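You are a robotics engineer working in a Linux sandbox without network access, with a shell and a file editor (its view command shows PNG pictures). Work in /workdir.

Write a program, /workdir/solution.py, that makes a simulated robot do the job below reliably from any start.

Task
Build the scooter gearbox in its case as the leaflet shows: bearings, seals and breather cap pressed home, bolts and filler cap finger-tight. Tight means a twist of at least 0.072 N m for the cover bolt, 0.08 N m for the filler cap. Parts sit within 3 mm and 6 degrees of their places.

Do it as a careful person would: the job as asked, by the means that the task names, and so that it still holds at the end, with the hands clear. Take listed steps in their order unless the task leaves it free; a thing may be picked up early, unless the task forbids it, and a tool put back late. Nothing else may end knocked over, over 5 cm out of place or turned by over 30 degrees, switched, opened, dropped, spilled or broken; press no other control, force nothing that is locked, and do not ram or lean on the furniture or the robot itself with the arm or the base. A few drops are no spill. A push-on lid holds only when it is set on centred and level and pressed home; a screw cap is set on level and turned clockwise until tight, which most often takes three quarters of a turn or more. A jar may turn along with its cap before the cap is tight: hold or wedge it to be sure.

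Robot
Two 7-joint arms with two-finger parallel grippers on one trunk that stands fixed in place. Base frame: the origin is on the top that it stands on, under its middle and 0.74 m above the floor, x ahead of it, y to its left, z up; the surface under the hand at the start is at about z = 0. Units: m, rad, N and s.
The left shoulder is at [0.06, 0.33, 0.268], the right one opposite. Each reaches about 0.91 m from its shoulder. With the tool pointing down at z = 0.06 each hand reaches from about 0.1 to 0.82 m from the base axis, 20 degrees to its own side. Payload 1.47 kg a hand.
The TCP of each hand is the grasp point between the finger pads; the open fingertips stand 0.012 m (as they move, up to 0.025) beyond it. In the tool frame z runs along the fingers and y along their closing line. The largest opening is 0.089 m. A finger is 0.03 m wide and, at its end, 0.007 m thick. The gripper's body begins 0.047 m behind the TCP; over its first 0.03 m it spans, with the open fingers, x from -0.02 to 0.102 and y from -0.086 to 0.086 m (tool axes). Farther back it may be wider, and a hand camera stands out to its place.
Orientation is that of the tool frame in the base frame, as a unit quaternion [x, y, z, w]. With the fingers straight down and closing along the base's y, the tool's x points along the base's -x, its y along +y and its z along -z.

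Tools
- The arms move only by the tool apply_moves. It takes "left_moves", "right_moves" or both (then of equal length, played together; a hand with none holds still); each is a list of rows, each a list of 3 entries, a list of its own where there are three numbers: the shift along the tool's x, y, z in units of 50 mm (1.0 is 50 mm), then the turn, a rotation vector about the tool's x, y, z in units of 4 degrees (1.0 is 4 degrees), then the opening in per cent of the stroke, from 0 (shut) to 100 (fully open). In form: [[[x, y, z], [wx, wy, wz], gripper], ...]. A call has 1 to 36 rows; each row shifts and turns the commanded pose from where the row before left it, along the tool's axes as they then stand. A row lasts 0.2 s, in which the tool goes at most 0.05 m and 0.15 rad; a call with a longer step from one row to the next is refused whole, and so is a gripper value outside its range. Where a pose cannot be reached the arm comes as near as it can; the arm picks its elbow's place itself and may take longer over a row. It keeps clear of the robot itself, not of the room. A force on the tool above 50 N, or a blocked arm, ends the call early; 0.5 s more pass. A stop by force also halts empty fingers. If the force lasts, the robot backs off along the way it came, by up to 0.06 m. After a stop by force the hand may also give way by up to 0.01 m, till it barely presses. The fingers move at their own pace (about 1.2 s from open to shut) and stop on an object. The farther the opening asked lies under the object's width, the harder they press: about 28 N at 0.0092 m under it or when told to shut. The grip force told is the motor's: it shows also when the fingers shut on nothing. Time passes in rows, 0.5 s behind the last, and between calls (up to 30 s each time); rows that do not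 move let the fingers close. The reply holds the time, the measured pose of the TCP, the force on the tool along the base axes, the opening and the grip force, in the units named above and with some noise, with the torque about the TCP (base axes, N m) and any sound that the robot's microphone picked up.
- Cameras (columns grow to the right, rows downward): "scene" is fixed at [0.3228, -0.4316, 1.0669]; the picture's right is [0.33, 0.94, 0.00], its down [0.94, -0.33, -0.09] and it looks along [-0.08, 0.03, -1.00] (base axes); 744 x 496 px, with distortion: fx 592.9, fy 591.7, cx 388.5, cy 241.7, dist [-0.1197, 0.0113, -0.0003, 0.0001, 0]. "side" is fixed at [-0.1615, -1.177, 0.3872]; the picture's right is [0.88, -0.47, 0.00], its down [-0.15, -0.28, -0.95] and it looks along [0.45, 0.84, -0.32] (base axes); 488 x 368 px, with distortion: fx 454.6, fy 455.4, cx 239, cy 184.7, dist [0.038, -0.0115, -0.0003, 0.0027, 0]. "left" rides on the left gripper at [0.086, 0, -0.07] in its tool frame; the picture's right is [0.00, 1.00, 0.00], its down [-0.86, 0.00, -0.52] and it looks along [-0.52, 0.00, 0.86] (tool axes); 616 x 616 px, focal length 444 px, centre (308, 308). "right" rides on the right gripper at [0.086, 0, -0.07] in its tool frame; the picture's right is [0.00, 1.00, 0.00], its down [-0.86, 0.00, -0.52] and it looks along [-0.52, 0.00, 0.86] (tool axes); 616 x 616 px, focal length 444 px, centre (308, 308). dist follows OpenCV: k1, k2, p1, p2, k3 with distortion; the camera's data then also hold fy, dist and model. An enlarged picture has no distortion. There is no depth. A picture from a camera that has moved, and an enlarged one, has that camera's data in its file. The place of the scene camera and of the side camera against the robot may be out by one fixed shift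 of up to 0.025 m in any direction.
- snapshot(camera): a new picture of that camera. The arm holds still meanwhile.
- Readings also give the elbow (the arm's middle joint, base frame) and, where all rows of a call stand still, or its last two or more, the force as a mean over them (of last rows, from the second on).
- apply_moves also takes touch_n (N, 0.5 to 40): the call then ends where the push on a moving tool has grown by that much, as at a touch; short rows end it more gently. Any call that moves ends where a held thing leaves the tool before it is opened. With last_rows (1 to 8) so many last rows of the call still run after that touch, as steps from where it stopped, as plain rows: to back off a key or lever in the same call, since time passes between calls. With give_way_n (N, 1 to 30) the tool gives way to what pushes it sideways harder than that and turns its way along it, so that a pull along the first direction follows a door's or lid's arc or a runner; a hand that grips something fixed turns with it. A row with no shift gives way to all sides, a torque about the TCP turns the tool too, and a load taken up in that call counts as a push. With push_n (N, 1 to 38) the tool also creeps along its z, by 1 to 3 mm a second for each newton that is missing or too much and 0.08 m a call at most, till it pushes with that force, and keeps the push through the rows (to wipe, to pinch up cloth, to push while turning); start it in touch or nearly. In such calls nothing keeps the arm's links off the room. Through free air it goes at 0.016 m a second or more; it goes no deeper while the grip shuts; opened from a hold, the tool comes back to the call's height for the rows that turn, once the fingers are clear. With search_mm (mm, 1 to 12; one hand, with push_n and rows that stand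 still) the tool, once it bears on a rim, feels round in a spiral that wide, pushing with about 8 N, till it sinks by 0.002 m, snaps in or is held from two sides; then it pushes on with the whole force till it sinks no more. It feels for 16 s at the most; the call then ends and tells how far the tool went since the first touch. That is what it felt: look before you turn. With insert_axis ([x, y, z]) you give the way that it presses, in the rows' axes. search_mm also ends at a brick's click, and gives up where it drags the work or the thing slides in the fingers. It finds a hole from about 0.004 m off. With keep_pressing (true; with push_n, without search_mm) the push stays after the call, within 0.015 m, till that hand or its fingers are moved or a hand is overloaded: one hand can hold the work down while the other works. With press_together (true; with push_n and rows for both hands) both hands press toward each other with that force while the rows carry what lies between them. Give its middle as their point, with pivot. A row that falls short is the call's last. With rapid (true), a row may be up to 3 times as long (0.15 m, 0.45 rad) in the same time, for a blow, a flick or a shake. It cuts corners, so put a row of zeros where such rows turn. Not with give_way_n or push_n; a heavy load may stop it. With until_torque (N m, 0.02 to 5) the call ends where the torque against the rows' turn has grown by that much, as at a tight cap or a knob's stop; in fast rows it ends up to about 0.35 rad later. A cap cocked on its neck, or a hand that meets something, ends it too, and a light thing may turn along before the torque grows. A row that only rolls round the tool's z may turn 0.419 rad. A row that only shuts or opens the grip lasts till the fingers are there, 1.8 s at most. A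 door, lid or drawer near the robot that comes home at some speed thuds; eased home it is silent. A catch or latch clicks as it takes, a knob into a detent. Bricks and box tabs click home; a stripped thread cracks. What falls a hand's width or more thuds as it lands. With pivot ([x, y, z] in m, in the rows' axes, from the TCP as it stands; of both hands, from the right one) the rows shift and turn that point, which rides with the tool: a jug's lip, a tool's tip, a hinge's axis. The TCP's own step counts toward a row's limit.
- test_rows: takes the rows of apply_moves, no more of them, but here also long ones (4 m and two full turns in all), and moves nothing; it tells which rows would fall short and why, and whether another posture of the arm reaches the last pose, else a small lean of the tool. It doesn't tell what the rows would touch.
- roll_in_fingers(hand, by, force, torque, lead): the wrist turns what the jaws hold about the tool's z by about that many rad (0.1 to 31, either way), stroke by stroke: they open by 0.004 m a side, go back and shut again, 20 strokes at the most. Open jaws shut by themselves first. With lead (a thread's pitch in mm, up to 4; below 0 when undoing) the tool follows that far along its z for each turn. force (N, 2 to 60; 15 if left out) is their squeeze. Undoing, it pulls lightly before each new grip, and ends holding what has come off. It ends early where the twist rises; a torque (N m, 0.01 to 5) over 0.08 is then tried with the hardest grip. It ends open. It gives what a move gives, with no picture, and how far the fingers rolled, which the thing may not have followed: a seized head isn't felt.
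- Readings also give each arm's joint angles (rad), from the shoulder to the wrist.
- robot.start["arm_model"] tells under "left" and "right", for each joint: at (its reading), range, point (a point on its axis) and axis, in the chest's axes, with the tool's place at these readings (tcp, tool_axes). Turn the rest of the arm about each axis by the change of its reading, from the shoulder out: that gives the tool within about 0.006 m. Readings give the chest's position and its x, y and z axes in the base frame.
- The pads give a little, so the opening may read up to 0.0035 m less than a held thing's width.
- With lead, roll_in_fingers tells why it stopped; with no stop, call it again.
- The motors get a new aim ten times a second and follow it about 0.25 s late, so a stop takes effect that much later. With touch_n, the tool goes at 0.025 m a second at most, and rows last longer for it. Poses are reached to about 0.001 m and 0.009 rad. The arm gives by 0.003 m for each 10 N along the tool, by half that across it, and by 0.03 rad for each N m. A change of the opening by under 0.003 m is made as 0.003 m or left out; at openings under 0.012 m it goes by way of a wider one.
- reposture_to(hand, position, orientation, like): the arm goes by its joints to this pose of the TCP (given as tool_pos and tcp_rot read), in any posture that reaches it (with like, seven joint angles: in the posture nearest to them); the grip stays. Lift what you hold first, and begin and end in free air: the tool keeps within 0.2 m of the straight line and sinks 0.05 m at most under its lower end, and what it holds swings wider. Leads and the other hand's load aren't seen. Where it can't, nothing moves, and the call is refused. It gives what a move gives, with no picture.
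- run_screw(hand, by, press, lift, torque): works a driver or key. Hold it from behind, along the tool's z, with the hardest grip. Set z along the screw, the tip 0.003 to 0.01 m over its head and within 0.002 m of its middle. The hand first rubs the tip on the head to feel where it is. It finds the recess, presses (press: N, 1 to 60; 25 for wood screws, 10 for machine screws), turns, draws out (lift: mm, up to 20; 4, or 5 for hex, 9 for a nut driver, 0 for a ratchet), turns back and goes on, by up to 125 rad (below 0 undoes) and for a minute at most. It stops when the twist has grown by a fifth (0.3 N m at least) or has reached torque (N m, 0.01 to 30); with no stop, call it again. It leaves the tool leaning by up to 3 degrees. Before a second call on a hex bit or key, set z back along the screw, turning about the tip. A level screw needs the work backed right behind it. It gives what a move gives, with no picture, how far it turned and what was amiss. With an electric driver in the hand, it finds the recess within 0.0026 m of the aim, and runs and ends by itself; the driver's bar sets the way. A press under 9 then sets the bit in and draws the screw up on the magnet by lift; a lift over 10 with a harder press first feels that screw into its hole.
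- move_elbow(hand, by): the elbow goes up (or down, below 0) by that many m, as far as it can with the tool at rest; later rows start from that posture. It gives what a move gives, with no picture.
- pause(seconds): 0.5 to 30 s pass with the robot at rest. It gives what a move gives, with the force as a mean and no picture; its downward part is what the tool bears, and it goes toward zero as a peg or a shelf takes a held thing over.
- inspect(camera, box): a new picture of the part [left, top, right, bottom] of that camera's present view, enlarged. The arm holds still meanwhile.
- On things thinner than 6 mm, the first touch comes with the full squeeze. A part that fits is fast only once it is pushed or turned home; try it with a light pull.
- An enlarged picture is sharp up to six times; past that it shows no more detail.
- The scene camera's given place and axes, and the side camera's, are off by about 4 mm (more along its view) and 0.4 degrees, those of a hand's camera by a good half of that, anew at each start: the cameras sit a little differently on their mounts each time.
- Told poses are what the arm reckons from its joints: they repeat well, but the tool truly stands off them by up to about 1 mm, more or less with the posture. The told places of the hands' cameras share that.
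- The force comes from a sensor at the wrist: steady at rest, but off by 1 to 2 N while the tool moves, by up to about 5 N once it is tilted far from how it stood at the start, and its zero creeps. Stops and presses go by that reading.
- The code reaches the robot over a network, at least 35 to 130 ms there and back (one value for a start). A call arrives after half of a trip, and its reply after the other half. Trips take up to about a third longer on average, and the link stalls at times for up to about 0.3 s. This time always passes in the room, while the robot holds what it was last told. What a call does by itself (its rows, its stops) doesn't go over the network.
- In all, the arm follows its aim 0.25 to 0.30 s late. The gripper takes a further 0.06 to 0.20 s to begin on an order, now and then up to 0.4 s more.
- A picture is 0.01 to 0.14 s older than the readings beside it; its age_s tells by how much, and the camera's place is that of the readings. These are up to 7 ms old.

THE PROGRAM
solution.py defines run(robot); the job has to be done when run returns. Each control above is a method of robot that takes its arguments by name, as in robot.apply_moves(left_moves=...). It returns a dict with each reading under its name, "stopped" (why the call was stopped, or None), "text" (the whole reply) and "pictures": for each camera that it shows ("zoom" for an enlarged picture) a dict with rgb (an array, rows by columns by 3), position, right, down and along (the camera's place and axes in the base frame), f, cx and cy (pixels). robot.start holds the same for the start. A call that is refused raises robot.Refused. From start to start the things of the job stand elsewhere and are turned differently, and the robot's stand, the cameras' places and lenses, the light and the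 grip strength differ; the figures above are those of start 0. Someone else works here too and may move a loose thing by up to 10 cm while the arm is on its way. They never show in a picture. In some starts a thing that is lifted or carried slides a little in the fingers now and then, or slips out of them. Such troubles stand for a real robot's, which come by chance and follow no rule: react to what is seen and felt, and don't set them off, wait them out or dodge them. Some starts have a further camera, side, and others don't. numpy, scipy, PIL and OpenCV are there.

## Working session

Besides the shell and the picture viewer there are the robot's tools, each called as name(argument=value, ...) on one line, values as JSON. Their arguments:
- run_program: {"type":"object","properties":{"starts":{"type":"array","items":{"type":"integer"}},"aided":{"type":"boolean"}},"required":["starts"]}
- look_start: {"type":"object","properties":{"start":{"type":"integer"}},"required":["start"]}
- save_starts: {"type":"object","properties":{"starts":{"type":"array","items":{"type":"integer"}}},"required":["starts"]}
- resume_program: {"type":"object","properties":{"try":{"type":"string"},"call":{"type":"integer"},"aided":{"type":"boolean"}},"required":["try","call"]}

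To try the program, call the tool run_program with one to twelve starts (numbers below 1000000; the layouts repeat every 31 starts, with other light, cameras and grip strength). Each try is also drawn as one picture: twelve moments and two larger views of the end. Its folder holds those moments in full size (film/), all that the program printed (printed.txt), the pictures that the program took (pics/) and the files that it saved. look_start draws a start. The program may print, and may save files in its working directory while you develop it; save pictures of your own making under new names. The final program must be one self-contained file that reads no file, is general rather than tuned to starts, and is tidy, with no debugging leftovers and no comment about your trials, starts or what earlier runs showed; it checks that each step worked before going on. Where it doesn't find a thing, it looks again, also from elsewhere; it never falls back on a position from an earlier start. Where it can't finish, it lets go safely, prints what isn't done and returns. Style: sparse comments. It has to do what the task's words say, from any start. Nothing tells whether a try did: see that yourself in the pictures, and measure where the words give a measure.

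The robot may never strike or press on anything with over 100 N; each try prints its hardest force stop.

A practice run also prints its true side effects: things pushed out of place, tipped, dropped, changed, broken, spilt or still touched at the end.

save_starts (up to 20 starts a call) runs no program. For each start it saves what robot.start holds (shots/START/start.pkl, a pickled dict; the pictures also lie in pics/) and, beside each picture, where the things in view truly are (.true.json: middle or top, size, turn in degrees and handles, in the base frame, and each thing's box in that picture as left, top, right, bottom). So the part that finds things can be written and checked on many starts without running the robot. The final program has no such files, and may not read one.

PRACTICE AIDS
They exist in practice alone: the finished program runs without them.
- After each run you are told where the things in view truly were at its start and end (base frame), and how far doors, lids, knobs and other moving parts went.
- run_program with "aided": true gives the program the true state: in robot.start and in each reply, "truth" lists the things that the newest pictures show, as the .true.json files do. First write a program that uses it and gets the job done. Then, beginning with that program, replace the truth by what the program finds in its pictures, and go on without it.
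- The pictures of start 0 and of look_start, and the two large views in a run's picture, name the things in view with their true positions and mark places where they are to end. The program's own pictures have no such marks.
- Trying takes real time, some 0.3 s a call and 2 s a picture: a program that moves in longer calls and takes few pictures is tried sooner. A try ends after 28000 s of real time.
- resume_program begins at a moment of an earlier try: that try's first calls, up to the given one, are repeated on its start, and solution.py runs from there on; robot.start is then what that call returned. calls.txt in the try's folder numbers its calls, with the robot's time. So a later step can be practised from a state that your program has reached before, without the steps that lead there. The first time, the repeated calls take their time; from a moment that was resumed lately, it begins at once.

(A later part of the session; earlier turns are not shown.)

```bash
cd /workdir; cat src/d_hand.py src/e_bench.py
```

```text
# The arm

STROKE = 88.8
SHOULDER = np.array([60.0, -330.0, 268.0])
FLIPPING_PLACE = upright(260, -430, 250, 90 * DEG)
FLIPPED_REACH = 540.0
GIVE = np.array([0.14, 0.14, 0.3])  # mm for each N


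def tip_reach(opening):
    """How far the fingertips stand beyond the TCP."""
    return float(np.interp(opening, (0, 13, 27, 40, 53, 71, 89), (24.2, 24.8, 24.8, 24.0, 22.5, 18.2, 12.1)))


def bearing_of(point):
    return np.arctan2(point[1] - SHOULDER[1], point[0] - SHOULDER[0])


def wrist_of(tool):
    return carry(tool, (0, 0, -247))


def span(tool):
    """Distance from the shoulder to the wrist's centre when the wrist is not flipped."""
    wrist = wrist_of(tool)
    return float(np.hypot(distance(wrist, SHOULDER) - 76, wrist[2] - SHOULDER[2]))


def cramped(tool):
    """Whether the elbow would have to fold past its end for a pose, unless the wrist is flipped."""
    return span(tool) < 146


def wrist_angle(tool, flipped):
    return wrap(bearing_of(wrist_of(tool)) + (0.75 if flipped else np.pi) - yaw_of(tool))


def strain(tool):
    """How awkward a pose is for the arm; 100 or more if it is out of reach."""
    inward = distance(tool[:3, 3], SHOULDER) - distance(wrist_of(tool), SHOULDER)
    beyond = span(tool) > 610 or inward > 150 or abs(wrist_angle(tool, cramped(tool))) > 2.7
    return 100 * beyond + 2 * cramped(tool) + max(inward, 0) / 30


def drawn_back(tool, by):
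    """A pose moved back, as steeply as a part between the fingers allows."""
    way = tool[:3, (0, 2)] @ tool[2, (0, 2)]
    return pose(by * way / np.linalg.norm(way)) @ tool


def off_the_base(tool, least=215):
    """A pose moved out from the arm's base so far that the hand can turn freely."""
    out = tool[:2, 3] - SHOULDER[:2]
    return pose((*out * max(least / np.linalg.norm(out) - 1, 0), 0)) @ tool


def at_height(tool, height):
    return pose((0, 0, height - tool[2, 3])) @ tool


def between(start, end, step):
    """Poses along a straight line, one for each row."""
    shift, turn = end[:3, 3] - start[:3, 3], turn_of(inverse(start) @ end)
    count = int(max(np.linalg.norm(shift) / step, np.linalg.norm(turn) / 0.14)) + 1
    return [pose(shift * i / count) @ start @ pose(turn=turn * i / count) for i in range(1, count + 1)]


class Arm:
    def __init__(self, start, side):
        self.model = model = start["arm_model"][side]
        self.chest = pose(1000 * np.asarray(start["chest position"]))
        self.tool = pose(1000 * np.asarray(model["tcp"]), turn_of(np.transpose(model["tool_axes"])))
        self.limits = np.transpose(model["range"])[:, :6] + [[0.05], [-0.05]]

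    def forward(self, joints):
        chain = self.chest
        for at, point, axis, angle in zip(self.model["at"], self.model["point"], self.model["axis"], joints):
            pivot = 1000 * np.asarray(point)
            chain = chain @ pose(pivot, np.asarray(axis) * (angle - at)) @ pose(-pivot)
        return chain @ self.tool

    def posture(self, tool, flipped):
        """Joint angles for a tool pose, with the elbow up."""
        seed = np.array([0.8, -0.5, -0.6, 2.5, 2.7, -1] if flipped else [0, -0.5, 0, 2.5, 0, 1])
        seed[0] += bearing_of(tool[:3, 3])

        def misfit(joints):
            error = inverse(tool) @ self.forward([*joints, 0])
            return np.r_[error[:3, 3], 200 * (error[:3, 2] - (0, 0, 1)), (joints - seed) * (0.3, 0.3, 3, 0.3, 6, 0.3)]

        joints = least_squares(misfit, seed, bounds=self.limits, ftol=1e-3).x
        return np.r_[joints, yaw_of(inverse(self.forward([*joints, 0])) @ tool)]


class Hand:
    def __init__(self, robot, side):
        self.robot, self.side = robot, side
        self.reply = robot.start
        self.asked = STROKE
        self.arm = Arm(robot.start, side) if 'arm_model' in robot.start else dev_arm(side)
        self.mount = np.eye(4)
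        self.lens = None
        self.aim = self.pose
        self.holds = 0.0
        self.left_at = None
        self.snapped = False

    def reading(self, name):
        return np.asarray(self.reply[f"{self.side}_{name}"], float)

    @property
    def pose(self):
        return pose(1000 * self.reading("tool_pos"), Rotation.from_quat(self.reading("tcp_rot")).as_rotvec())

    @property
    def xyz(self):
        return self.pose[:3, 3]

    @property
    def opening(self):
        return 1000 * float(self.reading("opening"))

    @property
    def tips(self):
        """Height of the fingertips."""
        return self.xyz[2] - tip_reach(self.opening)

    @property
    def force(self):
        return self.reading("force")

    @property
    def twist(self):
        return float(self.reading("torque")[2])

    @property
    def flipped(self):
        return bool(abs(self.reading("joint angles")[4]) > np.pi / 2)

    def use(self, control, **arguments):
        """Calls a control; gives the reason if it was stopped."""
        self.reply = getattr(self.robot, control)(**arguments)
        self.snapped |= any(line.startswith("heard") and "snap" in line for line in self.reply["text"].splitlines())
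        if self.holds:
            self.left_at = self.xyz
        if self.opening < self.holds - 4:
            self.aim, self.holds = self.pose, 0.0
            raise Trouble("the part slipped out of the fingers")
        if "out of reach" in self.reply["text"]:
            self.aim = self.pose
            raise Trouble("the arm cannot reach there")
        return self.reply["stopped"]

    def follow(self, path, **options):
        """Takes the commanded pose through a list of poses, one for each row."""
        grip = float(np.clip(100 * self.asked / STROKE, 0, 100))
        stopped = None
        while path and not stopped:
            poses, path = [self.aim, *path[:36]], path[36:]
            steps = [inverse(a) @ b for a, b in zip(poses, poses[1:])]
            rows = [[list(np.round(step[:3, 3] / 50, 6)), list(np.round(turn_of(step) / (4 * DEG), 6)), grip]
                    for step in steps]
            stopped = self.use("apply_moves", **{f"{self.side}_moves": rows}, **options)
            self.aim = poses[-1]
        if stopped:
            self.aim = at_height(min(poses, key=lambda tool: apart(tool, self.pose, 50)), self.xyz[2])
        if np.linalg.norm(self.force) < 3 and apart(self.aim, self.pose, 100) > 2.5:
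            self.aim = self.pose
        return stopped

    def stay(self, rows, **options):
        return self.follow([self.aim] * rows, **options)

    def line(self, target, step=40.0, rest=0, **options):
        return self.follow(between(self.aim, target, step) + [target] * rest, **options)

    def through(self, corners):
        legs = [leg for leg in zip([self.aim] + corners, corners) if not np.allclose(*leg, atol=1e-3)]
        return self.follow([tool for leg in legs for tool in between(*leg, 45)] + corners[-1:])

    def arc(self, target, least):
        """Poses that lead round the arm's base to over a target, turning the way that the wrist allows."""
        first, last = off_the_base(self.aim, least), off_the_base(target, least)
        swing = wrap(bearing_of(last[:3, 3]) - bearing_of(first[:3, 3]))
        wrist = self.reading("joint angles")[6]
        turn = swing + wrist - wrap(wrist + swing - yaw_of(last) + yaw_of(first))
        lean = turn_of(inverse(level(0, 0, 0, turn) @ first) @ last)
        radii = [distance(tool[:3, 3], SHOULDER) for tool in (first, last)]
        length = np.hypot(max(radii) * swing, radii[1] - radii[0])
        corners = []
        for share in np.linspace(0, 1, int(max(length / 42, abs(turn) / 0.13)) + 2):
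            corner = level(0, 0, 0, share * turn) @ first @ pose(turn=share * lean)
            spoke = level(*SHOULDER, bearing_of(first[:3, 3]) + share * swing)
            corner[:3, 3] = carry(spoke, (np.interp(share, (0, 1), radii), 0, 0))
            corners.append(corner)
        return [self.aim, *corners, target]

    def shift(self, x=0.0, y=0.0, z=0.0, **options):
        return self.line(pose((x, y, z)) @ self.aim, **options)

    def rise_to(self, height, **options):
        if self.aim[2, 3] < height - 1:
            return self.shift(z=height - self.aim[2, 3], **options)
        return None

    def grip(self, opening):
        self.asked, self.holds = opening, 0.0
        self.stay(2)

    def roll(self, by, lead):
        """Screws clockwise, stroke by stroke; gives how far, and whether the twist rose."""
        self.holds = 0.0
        stopped = self.use("roll_in_fingers", hand=self.side, by=by, force=15, torque=0.1, lead=lead)
        self.aim, self.asked = self.pose, self.opening
        return float(self.reply["fingers rolled"]), bool(stopped)

    def bear_down(self, force):
        """Builds up a straight push, cancelling the side force that the arm's give brings."""
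        for _ in range(8):
            wanting = force - self.force[2]
            if wanting < 1.5 or self.shift(*GIVE * (*self.force[:2], -min(wanting + 1, 13)), step=1.5):
                break

    def ease(self):
        """Takes the strain off the tool without moving it."""
        if np.linalg.norm(self.aim[:3, 3] - self.xyz) > 1.2:
            self.line(pose(self.xyz - self.aim[:3, 3]) @ self.aim, step=3)

    def swing(self, target, flipped):
        """Goes through free air by the joints, in stages if the robot finds no way in one."""
        for stages in (1, 4, 8):
            try:
                way = np.linspace(self.reading("joint angles"), self.arm.posture(target, flipped), stages + 1)[1:]
                for tool, joints in zip([*map(self.arm.forward, way[:-1]), target], way):
                    stopped = self.use("reposture_to", hand=self.side, position=list(tool[:3, 3] / 1000),
                                       orientation=list(Rotation.from_matrix(tool[:3, :3]).as_quat()), like=list(joints))
                    self.aim = self.pose if stopped else tool
                    if stopped:
                        raise Trouble("the arm met something on its way")
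                return
            except self.robot.Refused:
                continue
        self.line(target)

    def travel(self, target, flipped=False):
        if distance(self.xyz, SHOULDER) < 210:
            self.line(off_the_base(self.aim))
        if flipped != self.flipped:
            self.swing(FLIPPING_PLACE, self.flipped)
            self.swing(FLIPPING_PLACE, flipped)
        self.swing(off_the_base(target), flipped)
        if distance(target[:3, 3], SHOULDER) < 215:
            self.line(target)

    def view(self, box=None):
        """Takes a picture. Once the lens's place on the hand is known, the picture is tied to the last reading."""
        if box is None:
            picture = self.robot.snapshot(camera=self.side)["pictures"][self.side]
        else:
            picture = self.robot.inspect(camera=self.side, box=[int(v) for v in box])["pictures"]["zoom"]
        view = View(picture, self.pose, self.mount)
        if self.lens is not None:
            view.told = self.pose @ self.lens
        return view

    def view_of(self, points, margin):
        """An enlarged picture that takes in the points and a margin round them."""
        local = (carry(inverse(self.pose), np.atleast_2d(points)) - LENS) @ LENS_AXES
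        depth = np.maximum(local[:, 2:], 20)
        uv = PIXELS / 2 + FOCAL * local[:, :2] / depth
        low, high = (uv - FOCAL * margin / depth).min(0), (uv + FOCAL * margin / depth).max(0)
        size = int(np.clip((high - low).max(), PIXELS / 6 + 1, PIXELS))
        left, top = np.clip((low + high - size) / 2, 0, PIXELS - size).astype(int)
        return self.view((left, top, left + size, top + size))


# The table

KIT = {CASE: 1, COVER: 1, GASKET: 1, FINAL_GEAR: 1, COUNTERSHAFT: 1, LARGE_BEARING: 1, MEDIUM_BEARING: 1,
       SMALL_BEARING: 1, OUTPUT_SEAL: 1, INPUT_SEAL: 1, FILLER: 1, WASHER: 1, BOLT: 4, DOWEL: 2, BREATHER: 1,
       OUTPUT_SHAFT: 1, INPUT_SHAFT: 1}
OUTLOOKS = ((100, -680, 0), (255, -690, 0), (410, -670, 0), (410, -410, 15), (320, -420, 90), (400, -160, 110),
            (170, -150, 180))
TRAVEL_HEIGHT = 210.0


def outline(kind, place):
    """Discs (x, y, radius, top) that cover a thing."""
    discs = [(0, 0, z, radius) for radius, z in kind.profile]
    if kind.period > np.pi:
        discs = [(*centre, 0, LUG) for centre in BOLT_HOLES + DOWEL_HOLES]
        discs += [(*centre, -38 if kind is CASE else 0, radius + WALL) for centre, radius in CAVITY]
    if kind is COVER:
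        discs += [(*INPUT, 12, 18), (*OUTPUT, 12, 21), (*NIPPLE, 12, 7)]
    if kind is CASE:
        discs += [(*point[:3], WALL / 2) for point in contour(WALL / 2, 0)[::2]]
        discs += [(x, y, -54, 35) for x in (-83, -42, 0, 42, 83) for y in (-36, 36)]
    x, y, z = carry(place, np.array(discs)[:, :3]).T
    return np.c_[x, y, np.array(discs)[:, 3], z]


@cache
def hull(opening):
    """Points that fill the gripper and the wrist, in the tool's frame."""
    half = opening / 2
    slices = ((-15, 15, half + 7, 0), (-11, 11, half + 14, 8), (-15, 15, half + 7, 20), (-20, 20, half + 24, 38),
              (-20, 20, half + 42, 48), (18, 102, 50, 68), (-45, 45, 60, 95), (-45, 45, 45, 140), (-50, 50, 50, 200))
    return np.array([(x, y, tip_reach(opening) - back) for first, last, width, back in slices
                     for x in np.linspace(first, last, 7) for y in np.linspace(-width, width, 9)])


def room(tool, opening, discs):
    """The narrowest gap between the gripper and the discs; a gap above a disc counts fourfold."""
    points = carry(tool, hull(round(opening)))
    discs = discs[discs[:, 3] > points[:, 2].min() - 10]
    gaps = np.maximum(cdist(points[:, :2], discs[:, :2]) - discs[:, 2], 4 * (points[:, 2:] - discs[:, 3]))
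    return float(gaps.min(initial=99))


def leeway_of(kind, place, discs):
    """The narrowest gap between a part and the discs."""
    foot = min(carry(place, circle(kind.radius, z)[:, :3])[:, 2].min() for z in (0, -kind.height))
    aside = np.linalg.norm(discs[:, :2] - place[:2, 3], axis=1) - discs[:, 2] - kind.radius - kind.height * np.sin(tilt_of(place))
    return float(np.maximum(aside, foot - discs[:, 3]).min())


class Bench:
    """Keeps track of where the case and the loose parts are."""

    def __init__(self, hand):
        self.hand = hand
        self.case = None
        self.layer = (CASE, CASE.top)
        self.built_up = CASE.top
        self.wanted = dict(KIT)
        self.loose = []
        self.fitted = []
        self.stands = []
        self.last_seen = {}

    def go_over(self, tool, flipped=False, height=TRAVEL_HEIGHT):
        """Goes to a pose from above."""
        hand = self.hand
        turn = np.linalg.norm(turn_of(inverse(hand.pose) @ tool))
        if distance(hand.xyz, tool[:3, 3]) > 40 or turn > 0.2 or flipped != hand.flipped:
            hand.rise_to(height)
            hand.travel(at_height(tool, max(height, tool[2, 3])), flipped)
        else:
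            hand.rise_to(tool[2, 3])
        hand.line(tool, rest=1)

    def carry_to(self, tool, flipped, kind, held):
        """Takes a held part to a pose, level and as low as is safe."""
        hand = self.hand
        if flipped != hand.flipped:
            return self.go_over(tool, flipped)
        way = hand.arc(tool, 215 if kind.radius < 50 else 260)
        discs = self.obstacles(max(way, key=lambda corner: corner[0, 3]))[:-1]
        for height in np.arange(max(tool[2, 3], hand.aim[2, 3]), 300, 8):
            way = [at_height(corner, height) for corner in way]
            if min(min(room(at_height(corner, height - 10), hand.opening, discs), leeway_of(kind, corner @ held, discs))
                   for corner in way) > 14:
                break
        dbg("carry", height, height - tool[2, 3])
        if hand.through(way + [tool]):
            raise Trouble(f"the {kind.name} met something on its way")

    def watch(self, x, y, yaw, short):
        """Holds the camera high and so far short of a spot; gives the place of the lens."""
        tool = upright(0, 0, 0, yaw, -15 * DEG)
        lens = np.array([x - short * np.cos(yaw), y - short * np.sin(yaw), 350])
        self.go_over(pose(lens - carry(tool, LENS)) @ tool)
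        return lens

    def overlook(self, x, y, yaw, kinds):
        """What shows from an outlook: the kind, score and pose of each part, and the point it was seen from."""
        lens = self.watch(x, y, yaw, 35)
        for left in (0, 226):
            view = self.hand.view((left, 0, left + 390, 390))
            for kind in kinds:
                for score, place in search(view, kind):
                    if score > 0.45 and place[1, 3] < 10:
                        if kind is WASHER:
                            place = best_turn(view, RAILS, place, np.pi)[1]
                        yield kind, score, level(*place[:2, 3], kind.top, yaw_of(place)), lens

    def behind_case(self, point, eye):
        sight = [eye + (point - eye) * (eye[2] - z) / (eye[2] - point[2]) for z in (point[2], max(point[2], 70))]
        return self.case is not None and beyond_cavity(carry(inverse(self.case), sight)).min() < WALL

    def taken(self, point, radius):
        """Whether a known thing lies at a point."""
        discs = np.vstack([outline(*thing) for thing in self.loose + self.fitted] + [(0, 1e3, 0, 0)])
        return (np.linalg.norm(discs[:, :2] - point[:2], axis=1) < discs[:, 2] + min(radius, 20) - 3).any()

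    def places(self, kind):
        return [place for other, place in self.loose if other is kind]

    def forget(self, place):
        self.loose = [thing for thing in self.loose if thing[1] is not place]

    def survey(self, shift=0.0):
        """Finds all loose parts anew, the larger and clearer ones first."""
        self.loose = []
        kinds = [kind for kind in KIT if self.wanted[kind]]
        found = [entry for x, y, yaw in OUTLOOKS for entry in self.overlook(x + shift, y + shift, yaw * DEG, kinds)]
        for kind, _, place, eye in sorted(found, key=lambda entry: (kinds.index(entry[0]), -entry[1])):
            point = place[:3, 3]
            if (len(self.places(kind)) < self.wanted[kind] and not self.behind_case(point, eye)
                    and not self.taken(point, kind.radius)):
                self.loose.append((kind, place))
                self.last_seen[kind] = point
                if kind is CASE:
                    self.case = place
        dbg("missing", [(kind.name, self.wanted[kind] - len(self.places(kind))) for kind in KIT if len(self.places(kind)) < self.wanted[kind]])

    def calibrate(self):
        """Finds the camera's true place on the hand by turning the wrist over the case."""
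        hand, (x, y, _) = self.hand, self.where(CASE)[:3, 3]
        hand.mount[:] = np.eye(4)
        yaws = bearing_of((x, y)) + np.array([45, 135, 225, 315]) * DEG
        self.go_over(upright(x, y, 235, yaws[0]))
        views = []
        for height, yaw in zip([235] * 4 + [130] * 4, [*yaws, *yaws[::-1]]):
            hand.line(upright(x, y, height, yaw), rest=1)
            views.append(hand.view())
        places = [place for view in views[:4] for _, place in search(view, CASE, level(x, y, CASE.top), 30)[:1]]
        if len(places) < 4:
            raise Trouble("the case does not show from all sides")
        case = level(*np.mean(places, 0)[:2, 3], CASE.top, yaw_of(places[0]))
        offsets = [(case - place)[:3, 3] @ view.camera[:3, :3] for view, place in zip(views, places)]
        hand.mount[:] = hand.mount @ pose(np.mean(offsets, 0))
        for count, reaches in ((4, (3, 2, 1, 0.5)), (8, (1.5, 1, 0.6))):
            case, share = fit(views[:count], CASE.edges, case, (5, 5, 0.01, 0.005, 0.005, 0.03), reaches,
                              (3, 3, 5, 0.01, 0.01, 1e-6))
        dbg("calibrated", share, hand.mount[:3, 3], turn_of(hand.mount) / DEG)
        if share < 0.35:
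            raise Trouble("the views of the case disagree")
        self.forget(self.where(CASE))
        self.case, self.fitted, self.wanted[CASE] = case, [(CASE, case)], 0
        lens = np.mean([inverse(view.tool) @ view.told for view in views], 0)
        hand.lens = pose(lens[:3, 3], turn_of(lens))

    def note_stands(self):
        ends = [self.where(kind)[:2, 3] for kind in (INPUT_SHAFT, OUTPUT_SHAFT)]
        self.stands = [(*at, 25, 16) for at in np.linspace(*ends, 7)]
        self.stands += [(*place[:2, 3], 21, 16) for place in self.places(BOLT)]

    def where(self, kind):
        """The pose of the nearest loose part of a kind; looks round again if one is missing."""
        for shift in (0, 50, -50):
            if len(self.places(kind)) < (1 if shift else self.wanted[kind]):
                self.survey(shift)
        if self.case is None:
            raise GiveUp("the case is nowhere to be seen")
        if not self.places(kind):
            return self.hunt(kind, self.last_seen.get(kind, self.case[:3, 3]))
        return min(self.places(kind), key=lambda place: distance(place[:3, 3], SHOULDER))

    def peer(self, spot, turn, short):
        """Points the camera down at a spot, from a side that is turned against the way to the arm's base."""
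        x, y = off_the_base(level(min(spot[0], 420), np.clip(spot[1], -760, -90), 0), 230)[:2, 3]
        self.watch(x, y, bearing_of((x, y)) + np.pi + turn * DEG, short)

    def sightings(self, kind, spot):
        """Close views of what may be a stray part near a spot, each with the poses that suit it best."""
        look, lowest = kind.fallen, min(kind.radius, kind.height / 2)
        heights = [lowest] + [kind.top - kind.height / 2] * (kind.top - kind.height / 2 > lowest + 8)
        if beyond_cavity(carry(inverse(self.case), (*spot, 0))) < 90:
            heights += [lowest + 24, lowest + 46, lowest + 68]
        view = self.hand.view_of([(*spot, z) for z in heights], 65 + kind.size)

        def same_spot(a, b):
            return distance(*view.project([kind.middle(a), kind.middle(b)])) * view.grain(a[:3, 3]) < 0.8 * kind.size

        others = [place for other, place in self.loose + self.fitted if other is kind]
        found = [(score, place) for z in heights for score, place in search_fallen(view, look, level(*spot, z), 60)
                 if not any(same_spot(place, other) for other in others)]
        for guess in leading(found, 6 if kind.profile else 1, same_spot):
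            if any(same_spot(guess, other) for other in others):
                continue
            close = self.hand.view_of(kind.middle(guess), kind.size + 12)
            guesses = search_fallen(close, look, level(*kind.middle(guess)), 12)
            fits = settle([close], look, leading(guesses, 8, lambda a, b: a[:3, 2] @ b[:3, 2] > 0.95))
            dbg("sighting", kind.middle(guess), *[(round(s, 2), round(tilt_of(p) / DEG)) for s, p in fits[:3]])
            if fits and fits[0][0] > 0.4:
                others.append(fits[0][1])
                yield close, [place for _, place in fits[:3]]

    def examine(self, kind, spot, turn):
        """The pose of a stray part near a spot, if two views from different sides agree on one."""
        self.peer(spot, turn, 0)
        sightings, look = list(self.sightings(kind, spot)), kind.fallen
        for side in (-turn, 0) if sightings else ():
            self.peer(spot, side, 130)
            fits = []
            for close, guesses in sightings:
                other = self.hand.view_of(kind.middle(guesses[0]), kind.size + 15)
                fits += settle([close, other], look, [along_sight(close, other, look, guess) for guess in guesses])[:1]
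                dbg("second", kind.middle(fits[-1][1]), fits[-1][0], tilt_of(fits[-1][1]) / DEG)
            score, place = max(fits, key=lambda entry: entry[0])
            if score > 0.45:
                return place
        return None

    def hunt(self, kind, near):
        """Finds a part that may lie in any attitude, beginning near a point."""
        steps = np.array(sorted(product(range(-2, 3), repeat=2), key=np.linalg.norm))
        for turn, shift in ((80, 0), (-80, 55)):
            for spot in near[:2] + shift + 110 * steps:
                if -80 < spot[0] < 560 and -850 < spot[1] < 20 and distance(spot, SHOULDER) > 40:
                    place = self.examine(kind, spot, turn)
                    if place is not None:
                        if kind.topple <= 90 and tilt_of(place) > 90 * DEG:
                            place = place @ pose((0, 0, -kind.height), (np.pi, 0, 0))
                        return place
        raise GiveUp(f"the {kind.name} is nowhere to be seen")

    def obstacles(self, place):
        """Discs for all that stands round a place, the arm's base last; the leaflet stands close behind the parts."""
        discs = [outline(*thing) for thing in self.loose + self.fitted] + self.stands
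        back = max(place[0, 3] + 40, self.case[0, 3] + 235)
        discs += [(back + 1000 + 0.3 * z, place[1, 3], 1000, z + 20) for z in range(0, 200, 20)]
        return np.vstack(discs + [(0, 0, 1e4, -1), (*SHOULDER[:2], 83, 400)])
```

```bash
cd /workdir; sed -n 1,330p src/f_job.py
```

```text
# The job

@dataclass(frozen=True)
class Grasp:
    """The fingertips go depth below the part's top and close on width, at a spot and in one of the turns."""
    depth: float
    width: float
    turns: tuple = tuple(range(0, 360, 10))
    spot: tuple = (0.0, 0.0)
    play: float = 12.0


@dataclass(frozen=True)
class Seat:
    """Where a part belongs: a spot on the case's plan and the height of its top.

    The hand comes turned by turn degrees against the case. On its way down the part passes gates: at each it may
    catch at the first height over its home and is through at the second. It is lowered to stop over its home, or
    until it bears with limit N. It is then let go, pressed with the fingers opened to press, or screwed with a lead.
    """
    kind: Kind
    spot: tuple
    height: float
    turn: float
    gates: tuple
    stop: float
    limit: float = 6.0
    press: float = None
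    lead: float = None

    def takes(self, place, home):
        """Whether a part with that pose needs no more than its pressing or screwing."""
        proud = self.gates[-1][1] if self.lead or self.press is not None else 2
        return distance(place[:3, 3], home[:3, 3]) < 2.5 and place[2, 3] < home[2, 3] + proud + 0.5 and tilt_of(place) < 5 * DEG


GRASPS = {
    LARGE_BEARING: Grasp(6.5, 39.6), MEDIUM_BEARING: Grasp(6, 34.6), SMALL_BEARING: Grasp(5.5, 31.6),
    OUTPUT_SHAFT: Grasp(28, 16.6), INPUT_SHAFT: Grasp(28, 14.7), COUNTERSHAFT: Grasp(10.5, 14.7),
    FINAL_GEAR: Grasp(8.5, 30), WASHER: Grasp(4.5, 26, (90, 270)), DOWEL: Grasp(12.5, 12),
    GASKET: Grasp(5, 6.3, (-4, 176), (-3.5, -49.3)), COVER: Grasp(-1.5, 42.2, (90, 270), OUTPUT),
    BOLT: Grasp(6.5, 13, tuple(range(30, 360, 60)), play=10),
    OUTPUT_SEAL: Grasp(5, 32), INPUT_SEAL: Grasp(5, 26), BREATHER: Grasp(9, 14.5),
    FILLER: Grasp(8, 24.5, tuple(range(0, 360, 20))),
}
SEATS = (
    Seat(SMALL_BEARING, INPUT, 25.7, 0, ((8, 5.5),), 4.3, press=0),
    Seat(MEDIUM_BEARING, COUNTER, 26.7, 180, ((8, 5),), 3.8, press=0),
    Seat(LARGE_BEARING, OUTPUT, 27.7, 180, ((8, 4.5),), 3.3, press=0),
    Seat(OUTPUT_SHAFT, OUTPUT, 112, 180, ((8, 2),), 0),
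    Seat(INPUT_SHAFT, INPUT, 100, 0, ((8, 2),), 0),
    Seat(COUNTERSHAFT, COUNTER, 71, 180, ((14, 10.5), (8, 2)), 0),
    Seat(FINAL_GEAR, OUTPUT, 65, 180, ((69, 64.5), (20, 15), (3, 2.5)), -1),
    Seat(WASHER, COUNTER, 60, 180, ((13, 6),), 4),
    Seat(DOWEL, DOWEL_HOLES[0], 73.6, 285, ((8, 6.5),), 3, 13, press=0),
    Seat(DOWEL, DOWEL_HOLES[1], 73.6, 105, ((8, 6.5),), 3, 13, press=0),
    Seat(GASKET, (0, 0), 65.3, 0, ((10, 7.5),), 5, 2),
    Seat(COVER, (0, 0), 71.1, 0, ((47, 41), (35, 29), (9, 1.8)), -1.5, 8),
    *(Seat(BOLT, hole, 82, turn, ((25, 20), (11, 10.5)), 6, 4, lead=1.25)
      for hole, turn in zip(BOLT_HOLES, (205, 230, 215, 265))),
    Seat(OUTPUT_SEAL, OUTPUT, 88.4, 180, ((32.6, 27), (5, 3.8)), 1.5, press=19.5),
    Seat(INPUT_SEAL, INPUT, 88.4, 180, ((20.6, 15), (5, 3.8)), 1.5, press=17.5),
    Seat(BREATHER, NIPPLE, 89.5, 270, ((8.3, 5.5),), 1, press=0),
    Seat(FILLER, FILLER_HOLE, 88.6, 180, ((7, 6.1),), 2.5, 4, lead=1.5),
)
PROBES = ((0, 0), (0.9, 0), (-0.9, 0), (0, 0.9), (0, -0.9), (1.8, 0), (-1.8, 0), (1.2, 1.5), (-1.2, -1.5),
          (1.2, -1.5), (-1.2, 1.5))
SLIDE = (1.5, 0.3, 3, 2.5 * DEG, 5 * DEG, 2 * DEG)
ODD_PLAY = 8.0
RINGS = (SMALL_BEARING, MEDIUM_BEARING, LARGE_BEARING, OUTPUT_SEAL, INPUT_SEAL)
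FLOOR = 24.0
FREE_SPOTS = tuple(product(range(80, 381, 30), (-700, -660, -620, -580)))
TIGHT = 0.12  # N m


def grasp_pose(kind, place, yaw, above=0.0):
    grasp = GRASPS[kind]
    tilt = tilt_of(place)
    lean = np.cross((0, 0, 1), place[:3, 2]) / np.sinc(tilt / np.pi) * (4 * DEG < tilt < 90 * DEG)
    return pose(carry(place, (*grasp.spot, -grasp.depth)), lean) @ upright(0, 0, tip_reach(grasp.width) + above, yaw)


@cache
def odd_holds(kind):
    """Other ways to hold a part: a merit, the tool's pose in the part's frame, and the part's pose when set down.

    It is set down upright if the hold allows, or so nearly that it rights itself, or else on its side.
    """
    grasp, holds = GRASPS[kind], []
    tip = tip_reach(grasp.width)
    axis = np.linspace((0, 0, 0), (0, 0, -kind.height), 4 * kind.height)
    pad = np.array([(x, grasp.width / 2, tip - back) for x in range(-15, 16, 2) for back in range(0, 36, 2)])
    body = np.vstack([circle(*corner)[:, :3] for corner in kind.profile])
    rests = []
    for tilt in (0, *(() if kind.raised or kind is BOLT else (8, -8, 16, -16)), *((90, -90) if kind.height > 1.5 * kind.radius else ())):
        tilted = pose(turn=(0, tilt * DEG, 0)) @ pose((0, 0, kind.height / 2))
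        rests.append((min(abs(tilt) / 8, 8), pose((0, 0, -kind.height - carry(tilted, body)[:, 2].min())) @ tilted))
    for lean, side, bite, at in product(range(-150, 151, 10), (-12, -9, 0, 9, 12), (1, 2.5, 4, 6, 9), (0.3, 0.6, 1)):
        tool = pose((0, 0, -at * grasp.depth), (0, np.pi - lean * DEG, 0)) @ pose((side, 0, bite - tip))
        x, _, z = carry(inverse(tool), axis).T
        covered = kind.height * np.mean((abs(x) < 14) & (z < tip - 0.7) & (z > tip - 30))
        if covered < min(3.5, 0.4 * kind.height) or within(kind.profile, carry(tool, pad) - (0, 0, 1.5), 1).any():
            continue
        costs = [(cost + 3 * (np.pi - tilt_of(rest @ tool)) ** 2, rest) for cost, rest in rests
                 if carry(rest @ tool, hull(round(grasp.width)))[:, 2].min() > -kind.height - 0.5 and (rest @ tool)[2, 2] < -0.45]
        if costs:
            cost, rest = min(costs, key=lambda entry: entry[0])
            holds.append((min(covered, 10) / 2 + min(bite, 4) / 2 - abs(side) / 10 - cost, tool, rest))
    return holds


def rolling_poses(kind, place, yaw):
    """The tool's poses before and after rolling a ring from its face onto its rim, and from there over."""
    x, y, table = place[:3, 3] - (0, 0, kind.height)
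    tip = tip_reach(GRASPS[kind].width)
    return [[upright(x, y, table + height, yaw, pitch * DEG) @ pose((side, 0, bite - tip)) for pitch, height in ends]
            for side, bite, *ends in ((11.5, 2, (-64, kind.height / 2), (23, kind.radius)),
                                      (0, 4, (-28, kind.radius), (24, 0.6 * kind.radius + 0.4 * kind.height)))]


def nearest_turn(kind, place, yaw):
    """The yaw nearest to the given one at which the fingers suit a part."""
    if kind.period:
        yaw += min(wrap(yaw_of(place) + np.array(GRASPS[kind].turns) * DEG - yaw), key=abs)
    return yaw


def leeway(kind, across, along, tilt):
    return across, across, along, tilt, tilt, 0.05 if kind.period else 1e-3


class Fitter:
    def __init__(self, robot):
        self.hand = Hand(robot, "right")
        self.bench = Bench(self.hand)
        self.kind = None
        self.origin = None
        self.held = None
        self.seen = None
        self.clearness = 0.0
        self.free = None
        self.home = None
        self.released = False
        self.missed = []

    # Taking a part

    def at_seat(self, seat, turn):
        """The hand's pose at a seat; a part that fits only one way is held with that turn."""
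        home = self.bench.case @ level(*seat.spot, seat.height - CASE.top)
        return grasp_pose(seat.kind, home, yaw_of(home) + (turn if seat.kind.period > np.pi else seat.turn * DEG))

    def promise(self, tool, opening, discs):
        """The room for the open fingers on their way to a pose; less if they missed the part with such a grip."""
        gap = min(room(drawn_back(tool, by), opening, discs) for by in (0, 20))
        return gap - 20 * any(apart(tool, other, 15) < 7 for other in self.missed)

    def best_grip(self, seat, place):
        """The best usual grip: its promise, the tool's pose, and a posture in which the wrist need not flip with it."""
        kind, grasp, discs = seat.kind, GRASPS[seat.kind], self.bench.obstacles(place)
        start, end = grasp_pose(kind, place, 0), self.at_seat(seat, 0)
        flipped = cramped(start) or cramped(end) and distance(start[:3, 3], SHOULDER) < FLIPPED_REACH
        grips = []
        for turn in np.array(grasp.turns) * DEG:
            tool = grasp_pose(kind, place, yaw_of(place) + turn)
            wrists = [wrist_angle(tool, flipped), wrist_angle(self.at_seat(seat, turn), flipped or cramped(end))]
            promise = min(self.promise(tool, grasp.width + grasp.play, discs), 15)
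            grips.append((promise - abs(wrists[0] - wrists[1]) - 100 * np.maximum(np.abs(wrists) - 2.5, 0).sum(), promise, tool))
        _, promise, tool = max(grips, key=lambda grip: grip[0])
        return promise - 100 * (tilt_of(place) > 35 * DEG), tool, flipped

    def odd_grip(self, kind, place):
        """The best other grip: its promise, the tool's pose, and the part's pose when set down."""
        discs, grips, best = self.bench.obstacles(place), [], (-100, -100, None, None)
        discs = discs[np.linalg.norm(discs[:, :2] - place[:2, 3], axis=1) < discs[:, 2] + 300]
        for turn, (merit, hold, rest) in product(range(0, 360, 10), odd_holds(kind)):
            spin = level(0, 0, 0, turn * DEG + np.arctan2(place[2, 1], place[2, 0]))
            tool = place @ spin @ hold
            if tool[2, 2] < -0.45 and abs(tool[2, 1]) < 0.6:
                grips.append((merit - 2 * (1 + tool[2, 2]) - 4 * abs(tool[2, 1]), tool, spin, rest))
        for merit, tool, spin, rest in sorted(grips, key=lambda grip: -grip[0]):
            if merit - strain(tool) + 12 > best[0]:
                promise = min(self.promise(tool, GRASPS[kind].width + ODD_PLAY, discs), 6)
                best = max(best, (merit - strain(tool) + 2 * promise, promise, tool, rest @ inverse(spin)), key=lambda grip: grip[0])
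        return best[1:]

    def look_closely(self, kind, place):
        """The pose of a loose part as seen from just above it."""
        view = self.hand.view_of(carry(place, ((0, 0, 0), (0, 0, -kind.height))), kind.radius + 14)
        found, share = measure(view, kind, place, 14, leeway(kind, 2, 0.1, 0.004))
        dbg("look", kind.name, found[:3, 3] - place[:3, 3], found[2, 3] - kind.top, share)
        if share < 0.4:
            raise Trouble(f"the {kind.name} is no longer where it was")
        return found

    def hover(self, kind, tool, flipped, play):
        """Brings the open hand to above a pose."""
        grasp = GRASPS[kind]
        self.hand.asked = grasp.width + play
        self.bench.go_over(drawn_back(tool, grasp.depth + (45 if kind.radius < 50 else 110)), flipped)

    def pick(self, seat, known):
        """Takes a part with its usual grip; one that does not lie well for that is set right instead."""
        hand, kind = self.hand, seat.kind
        self.bench.forget(known)
        if self.missed:
            hand.left_at = known[:3, 3]
        promise, tool, flipped = self.best_grip(seat, known)
        dbg("usual", promise, tilt_of(known) / DEG)
        if kind.profile and (promise < (-4 if hand.left_at is None else 1.5) or len(self.missed) > 3):
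            other, *grip = self.odd_grip(kind, known)
            dbg("odd", other, *grip)
            if other > promise or other > 0:
                self.set_right(kind, known, *grip)
                raise Trouble(f"the {kind.name} had to be set right")
        if promise < -80:
            raise GiveUp(f"the {kind.name} lies where the fingers cannot take it")
        self.missed.append(tool)
        self.hover(kind, tool, flipped, GRASPS[kind].play)
        place = self.look_closely(kind, known)
        yaw = nearest_turn(kind, place, yaw_of(tool))
        self.origin = self.origin or (place, yaw)
        self.close_on(kind, grasp_pose(kind, place, yaw))
        self.learn_hold(kind, place)
        self.lift()

    def close_on(self, kind, tool):
        hand, grasp = self.hand, GRASPS[kind]
        if not hand.line(drawn_back(tool, abs(grasp.depth) + 12), step=15, touch_n=5):
            hand.line(tool, step=3, rest=1, touch_n=5)
        if hand.xyz[2] > tool[2, 3] + 2.5:
            raise Trouble(f"the fingers met something beside the {kind.name}")
        hand.grip(0)
        dbg("grip", hand.opening, hand.xyz - tool[:3, 3], hand.force)
        if abs(hand.opening - grasp.width) > 2.5:
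            raise Trouble(f"the fingers missed the {kind.name}")
        self.kind = kind

    def lift(self):
        self.hand.holds = self.hand.opening
        self.hand.shift(z=25, step=5)
        self.missed.clear()

    def learn_hold(self, kind, place):
        """Measures the gripped part while it still rests, so that its height is known."""
        hand = self.hand
        view = hand.view_of(carry(place, kind.edges[:, :3]), 8)
        resting, self.clearness = fit([view], kind.edges, place, leeway(kind, 2, 0.01, 0.02), (2, 1, 0.5, 0.25))
        seen, share = fit([view], kind.edges, resting, leeway(kind, 1, 1, 0.02))
        self.held, self.seen = inverse(hand.pose) @ resting, inverse(hand.pose) @ seen
        dbg("ref", (inverse(hand.pose) @ place)[:3, 3], self.held[:3, 3], self.seen[:3, 3], self.seen[:2, 2] / DEG, self.clearness, share)
        if self.clearness < 0.25:
            raise Trouble(f"the fingers have no proper hold of the {kind.name}")

    def check_hold(self):
        """Measures how the part has shifted in the fingers."""
        if self.seen is None:
            return
        hand, kind = self.hand, self.kind
        expected = hand.pose @ self.seen
        view = hand.view_of(carry(expected, kind.edges[:, :3]), 8)
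        reaches = (4, 2, 1, 0.5, 0.25) if kind.radius > 50 else (1, 0.5, 0.25)
        place, share = fit([view], kind.edges, expected, leeway(kind, 1, 1, 0.02), reaches)
        if share < 0.85 * self.clearness:
            guesses = search_about(view, kind, expected, hand.pose @ pose((0, 0, 21)), SLIDE)
            other, better = max((fit([view], kind.edges, guess, leeway(kind, 1, 1, 0.04)) for guess in guesses),
                                key=lambda entry: entry[1])
            dbg("wide", share, better)
            if better > 1.15 * share:
                place, share = other, better
        seen = inverse(hand.pose) @ place
        shift = (seen - self.seen)[:3, 3]
        sight = (self.seen[:3, 3] - LENS) / np.linalg.norm(self.seen[:3, 3] - LENS)
        dbg("hold", self.held[:3, 3], shift, np.cross(shift, sight)[1], seen[:2, 2] / DEG, share)
        if share < 0.45 * self.clearness:
            raise Trouble(f"the {kind.name} sits badly in the fingers")
        if kind.radius < 50 and abs(np.cross(shift, sight)[1]) < 0.35:
            # Distance from the lens is the least sure, so it is kept unless the part has moved across the picture.
            shift -= sight * (shift @ sight)
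            seen[:3, 3] = self.seen[:3, 3] + shift
        self.held = pose(self.held[:3, 3] + shift, turn_of(seen)) if kind.radius < 50 else seen
        self.seen = seen

    # Setting it in

    def locate(self, seat):
        """Measures the case anew, by its uppermost layer and from where the hand now is; gives a part's pose when home."""
        kind, height = self.bench.layer
        place, view = self.bench.case @ level(0, 0, height - CASE.top), self.hand.view()
        fits = [fit([view], kind.edges, place @ level(x, y, 0), (1, 1, 0.5, 0.002, 0.002, 0.003), (1.5, 0.7, 0.35))
                for x, y in product((0, -2.5, 2.5, -5, 5), repeat=2)]
        found, share = max(fits, key=lambda entry: entry[1] - 0.025 * apart(entry[0], place, 0))
        dbg("locate", found[:3, 3] - place[:3, 3], (yaw_of(found) - yaw_of(place)) / DEG, share)
        return (found if share > 0.22 else place) @ level(*seat.spot, seat.height - height)

    def holding_at(self, home, yaw, above=0.0):
        """The tool pose that holds the part level over its home; a round part is turned so that the hand has yaw."""
        if self.kind.period < np.pi:
            home = level(*home[:3, 3], yaw - yaw_of(inverse(self.held)))
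        return pose((0, 0, above)) @ home @ inverse(self.held)

    def over(self, home):
        """How far the held part is above its home."""
        return (self.hand.pose @ self.held)[2, 3] - home[2, 3]

    def take_to(self, place, yaw, above):
        tool = self.holding_at(place, yaw)
        flipped = cramped(tool) or self.hand.flipped and abs(wrist_angle(tool, True)) < 2.7
        self.bench.carry_to(pose((0, 0, above)) @ tool, flipped, self.kind, self.held)

    def bring(self, seat, yaw):
        """Brings the held part to just short of its seat and measures both; gives the part's pose when home."""
        hand, bench = self.hand, self.bench
        self.take_to(self.home, yaw, bench.built_up + self.kind.height + 16 - seat.height)
        self.check_hold()
        if tilt_of(self.held) < 175 * DEG:
            raise Trouble(f"the {self.kind.name} hangs askew in the fingers")
        if hand.line(self.holding_at(self.locate(seat), yaw, seat.gates[0][0] + 5), step=15, rest=1, touch_n=6):
            raise Trouble(f"the {self.kind.name} met something above its seat")
        self.check_hold()
        return self.locate(seat)

    def line_up(self, tool):
        """Goes to a pose just short of a gate and makes sure that the part's foot is centred there."""
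        hand, foot = self.hand, carry(self.held, (0, 0, -self.kind.height))
        aim = tool
        for _ in range(4):
            if hand.line(aim, step=3, touch_n=6):
                break
            miss = carry(hand.pose, foot) - carry(tool, foot)
```

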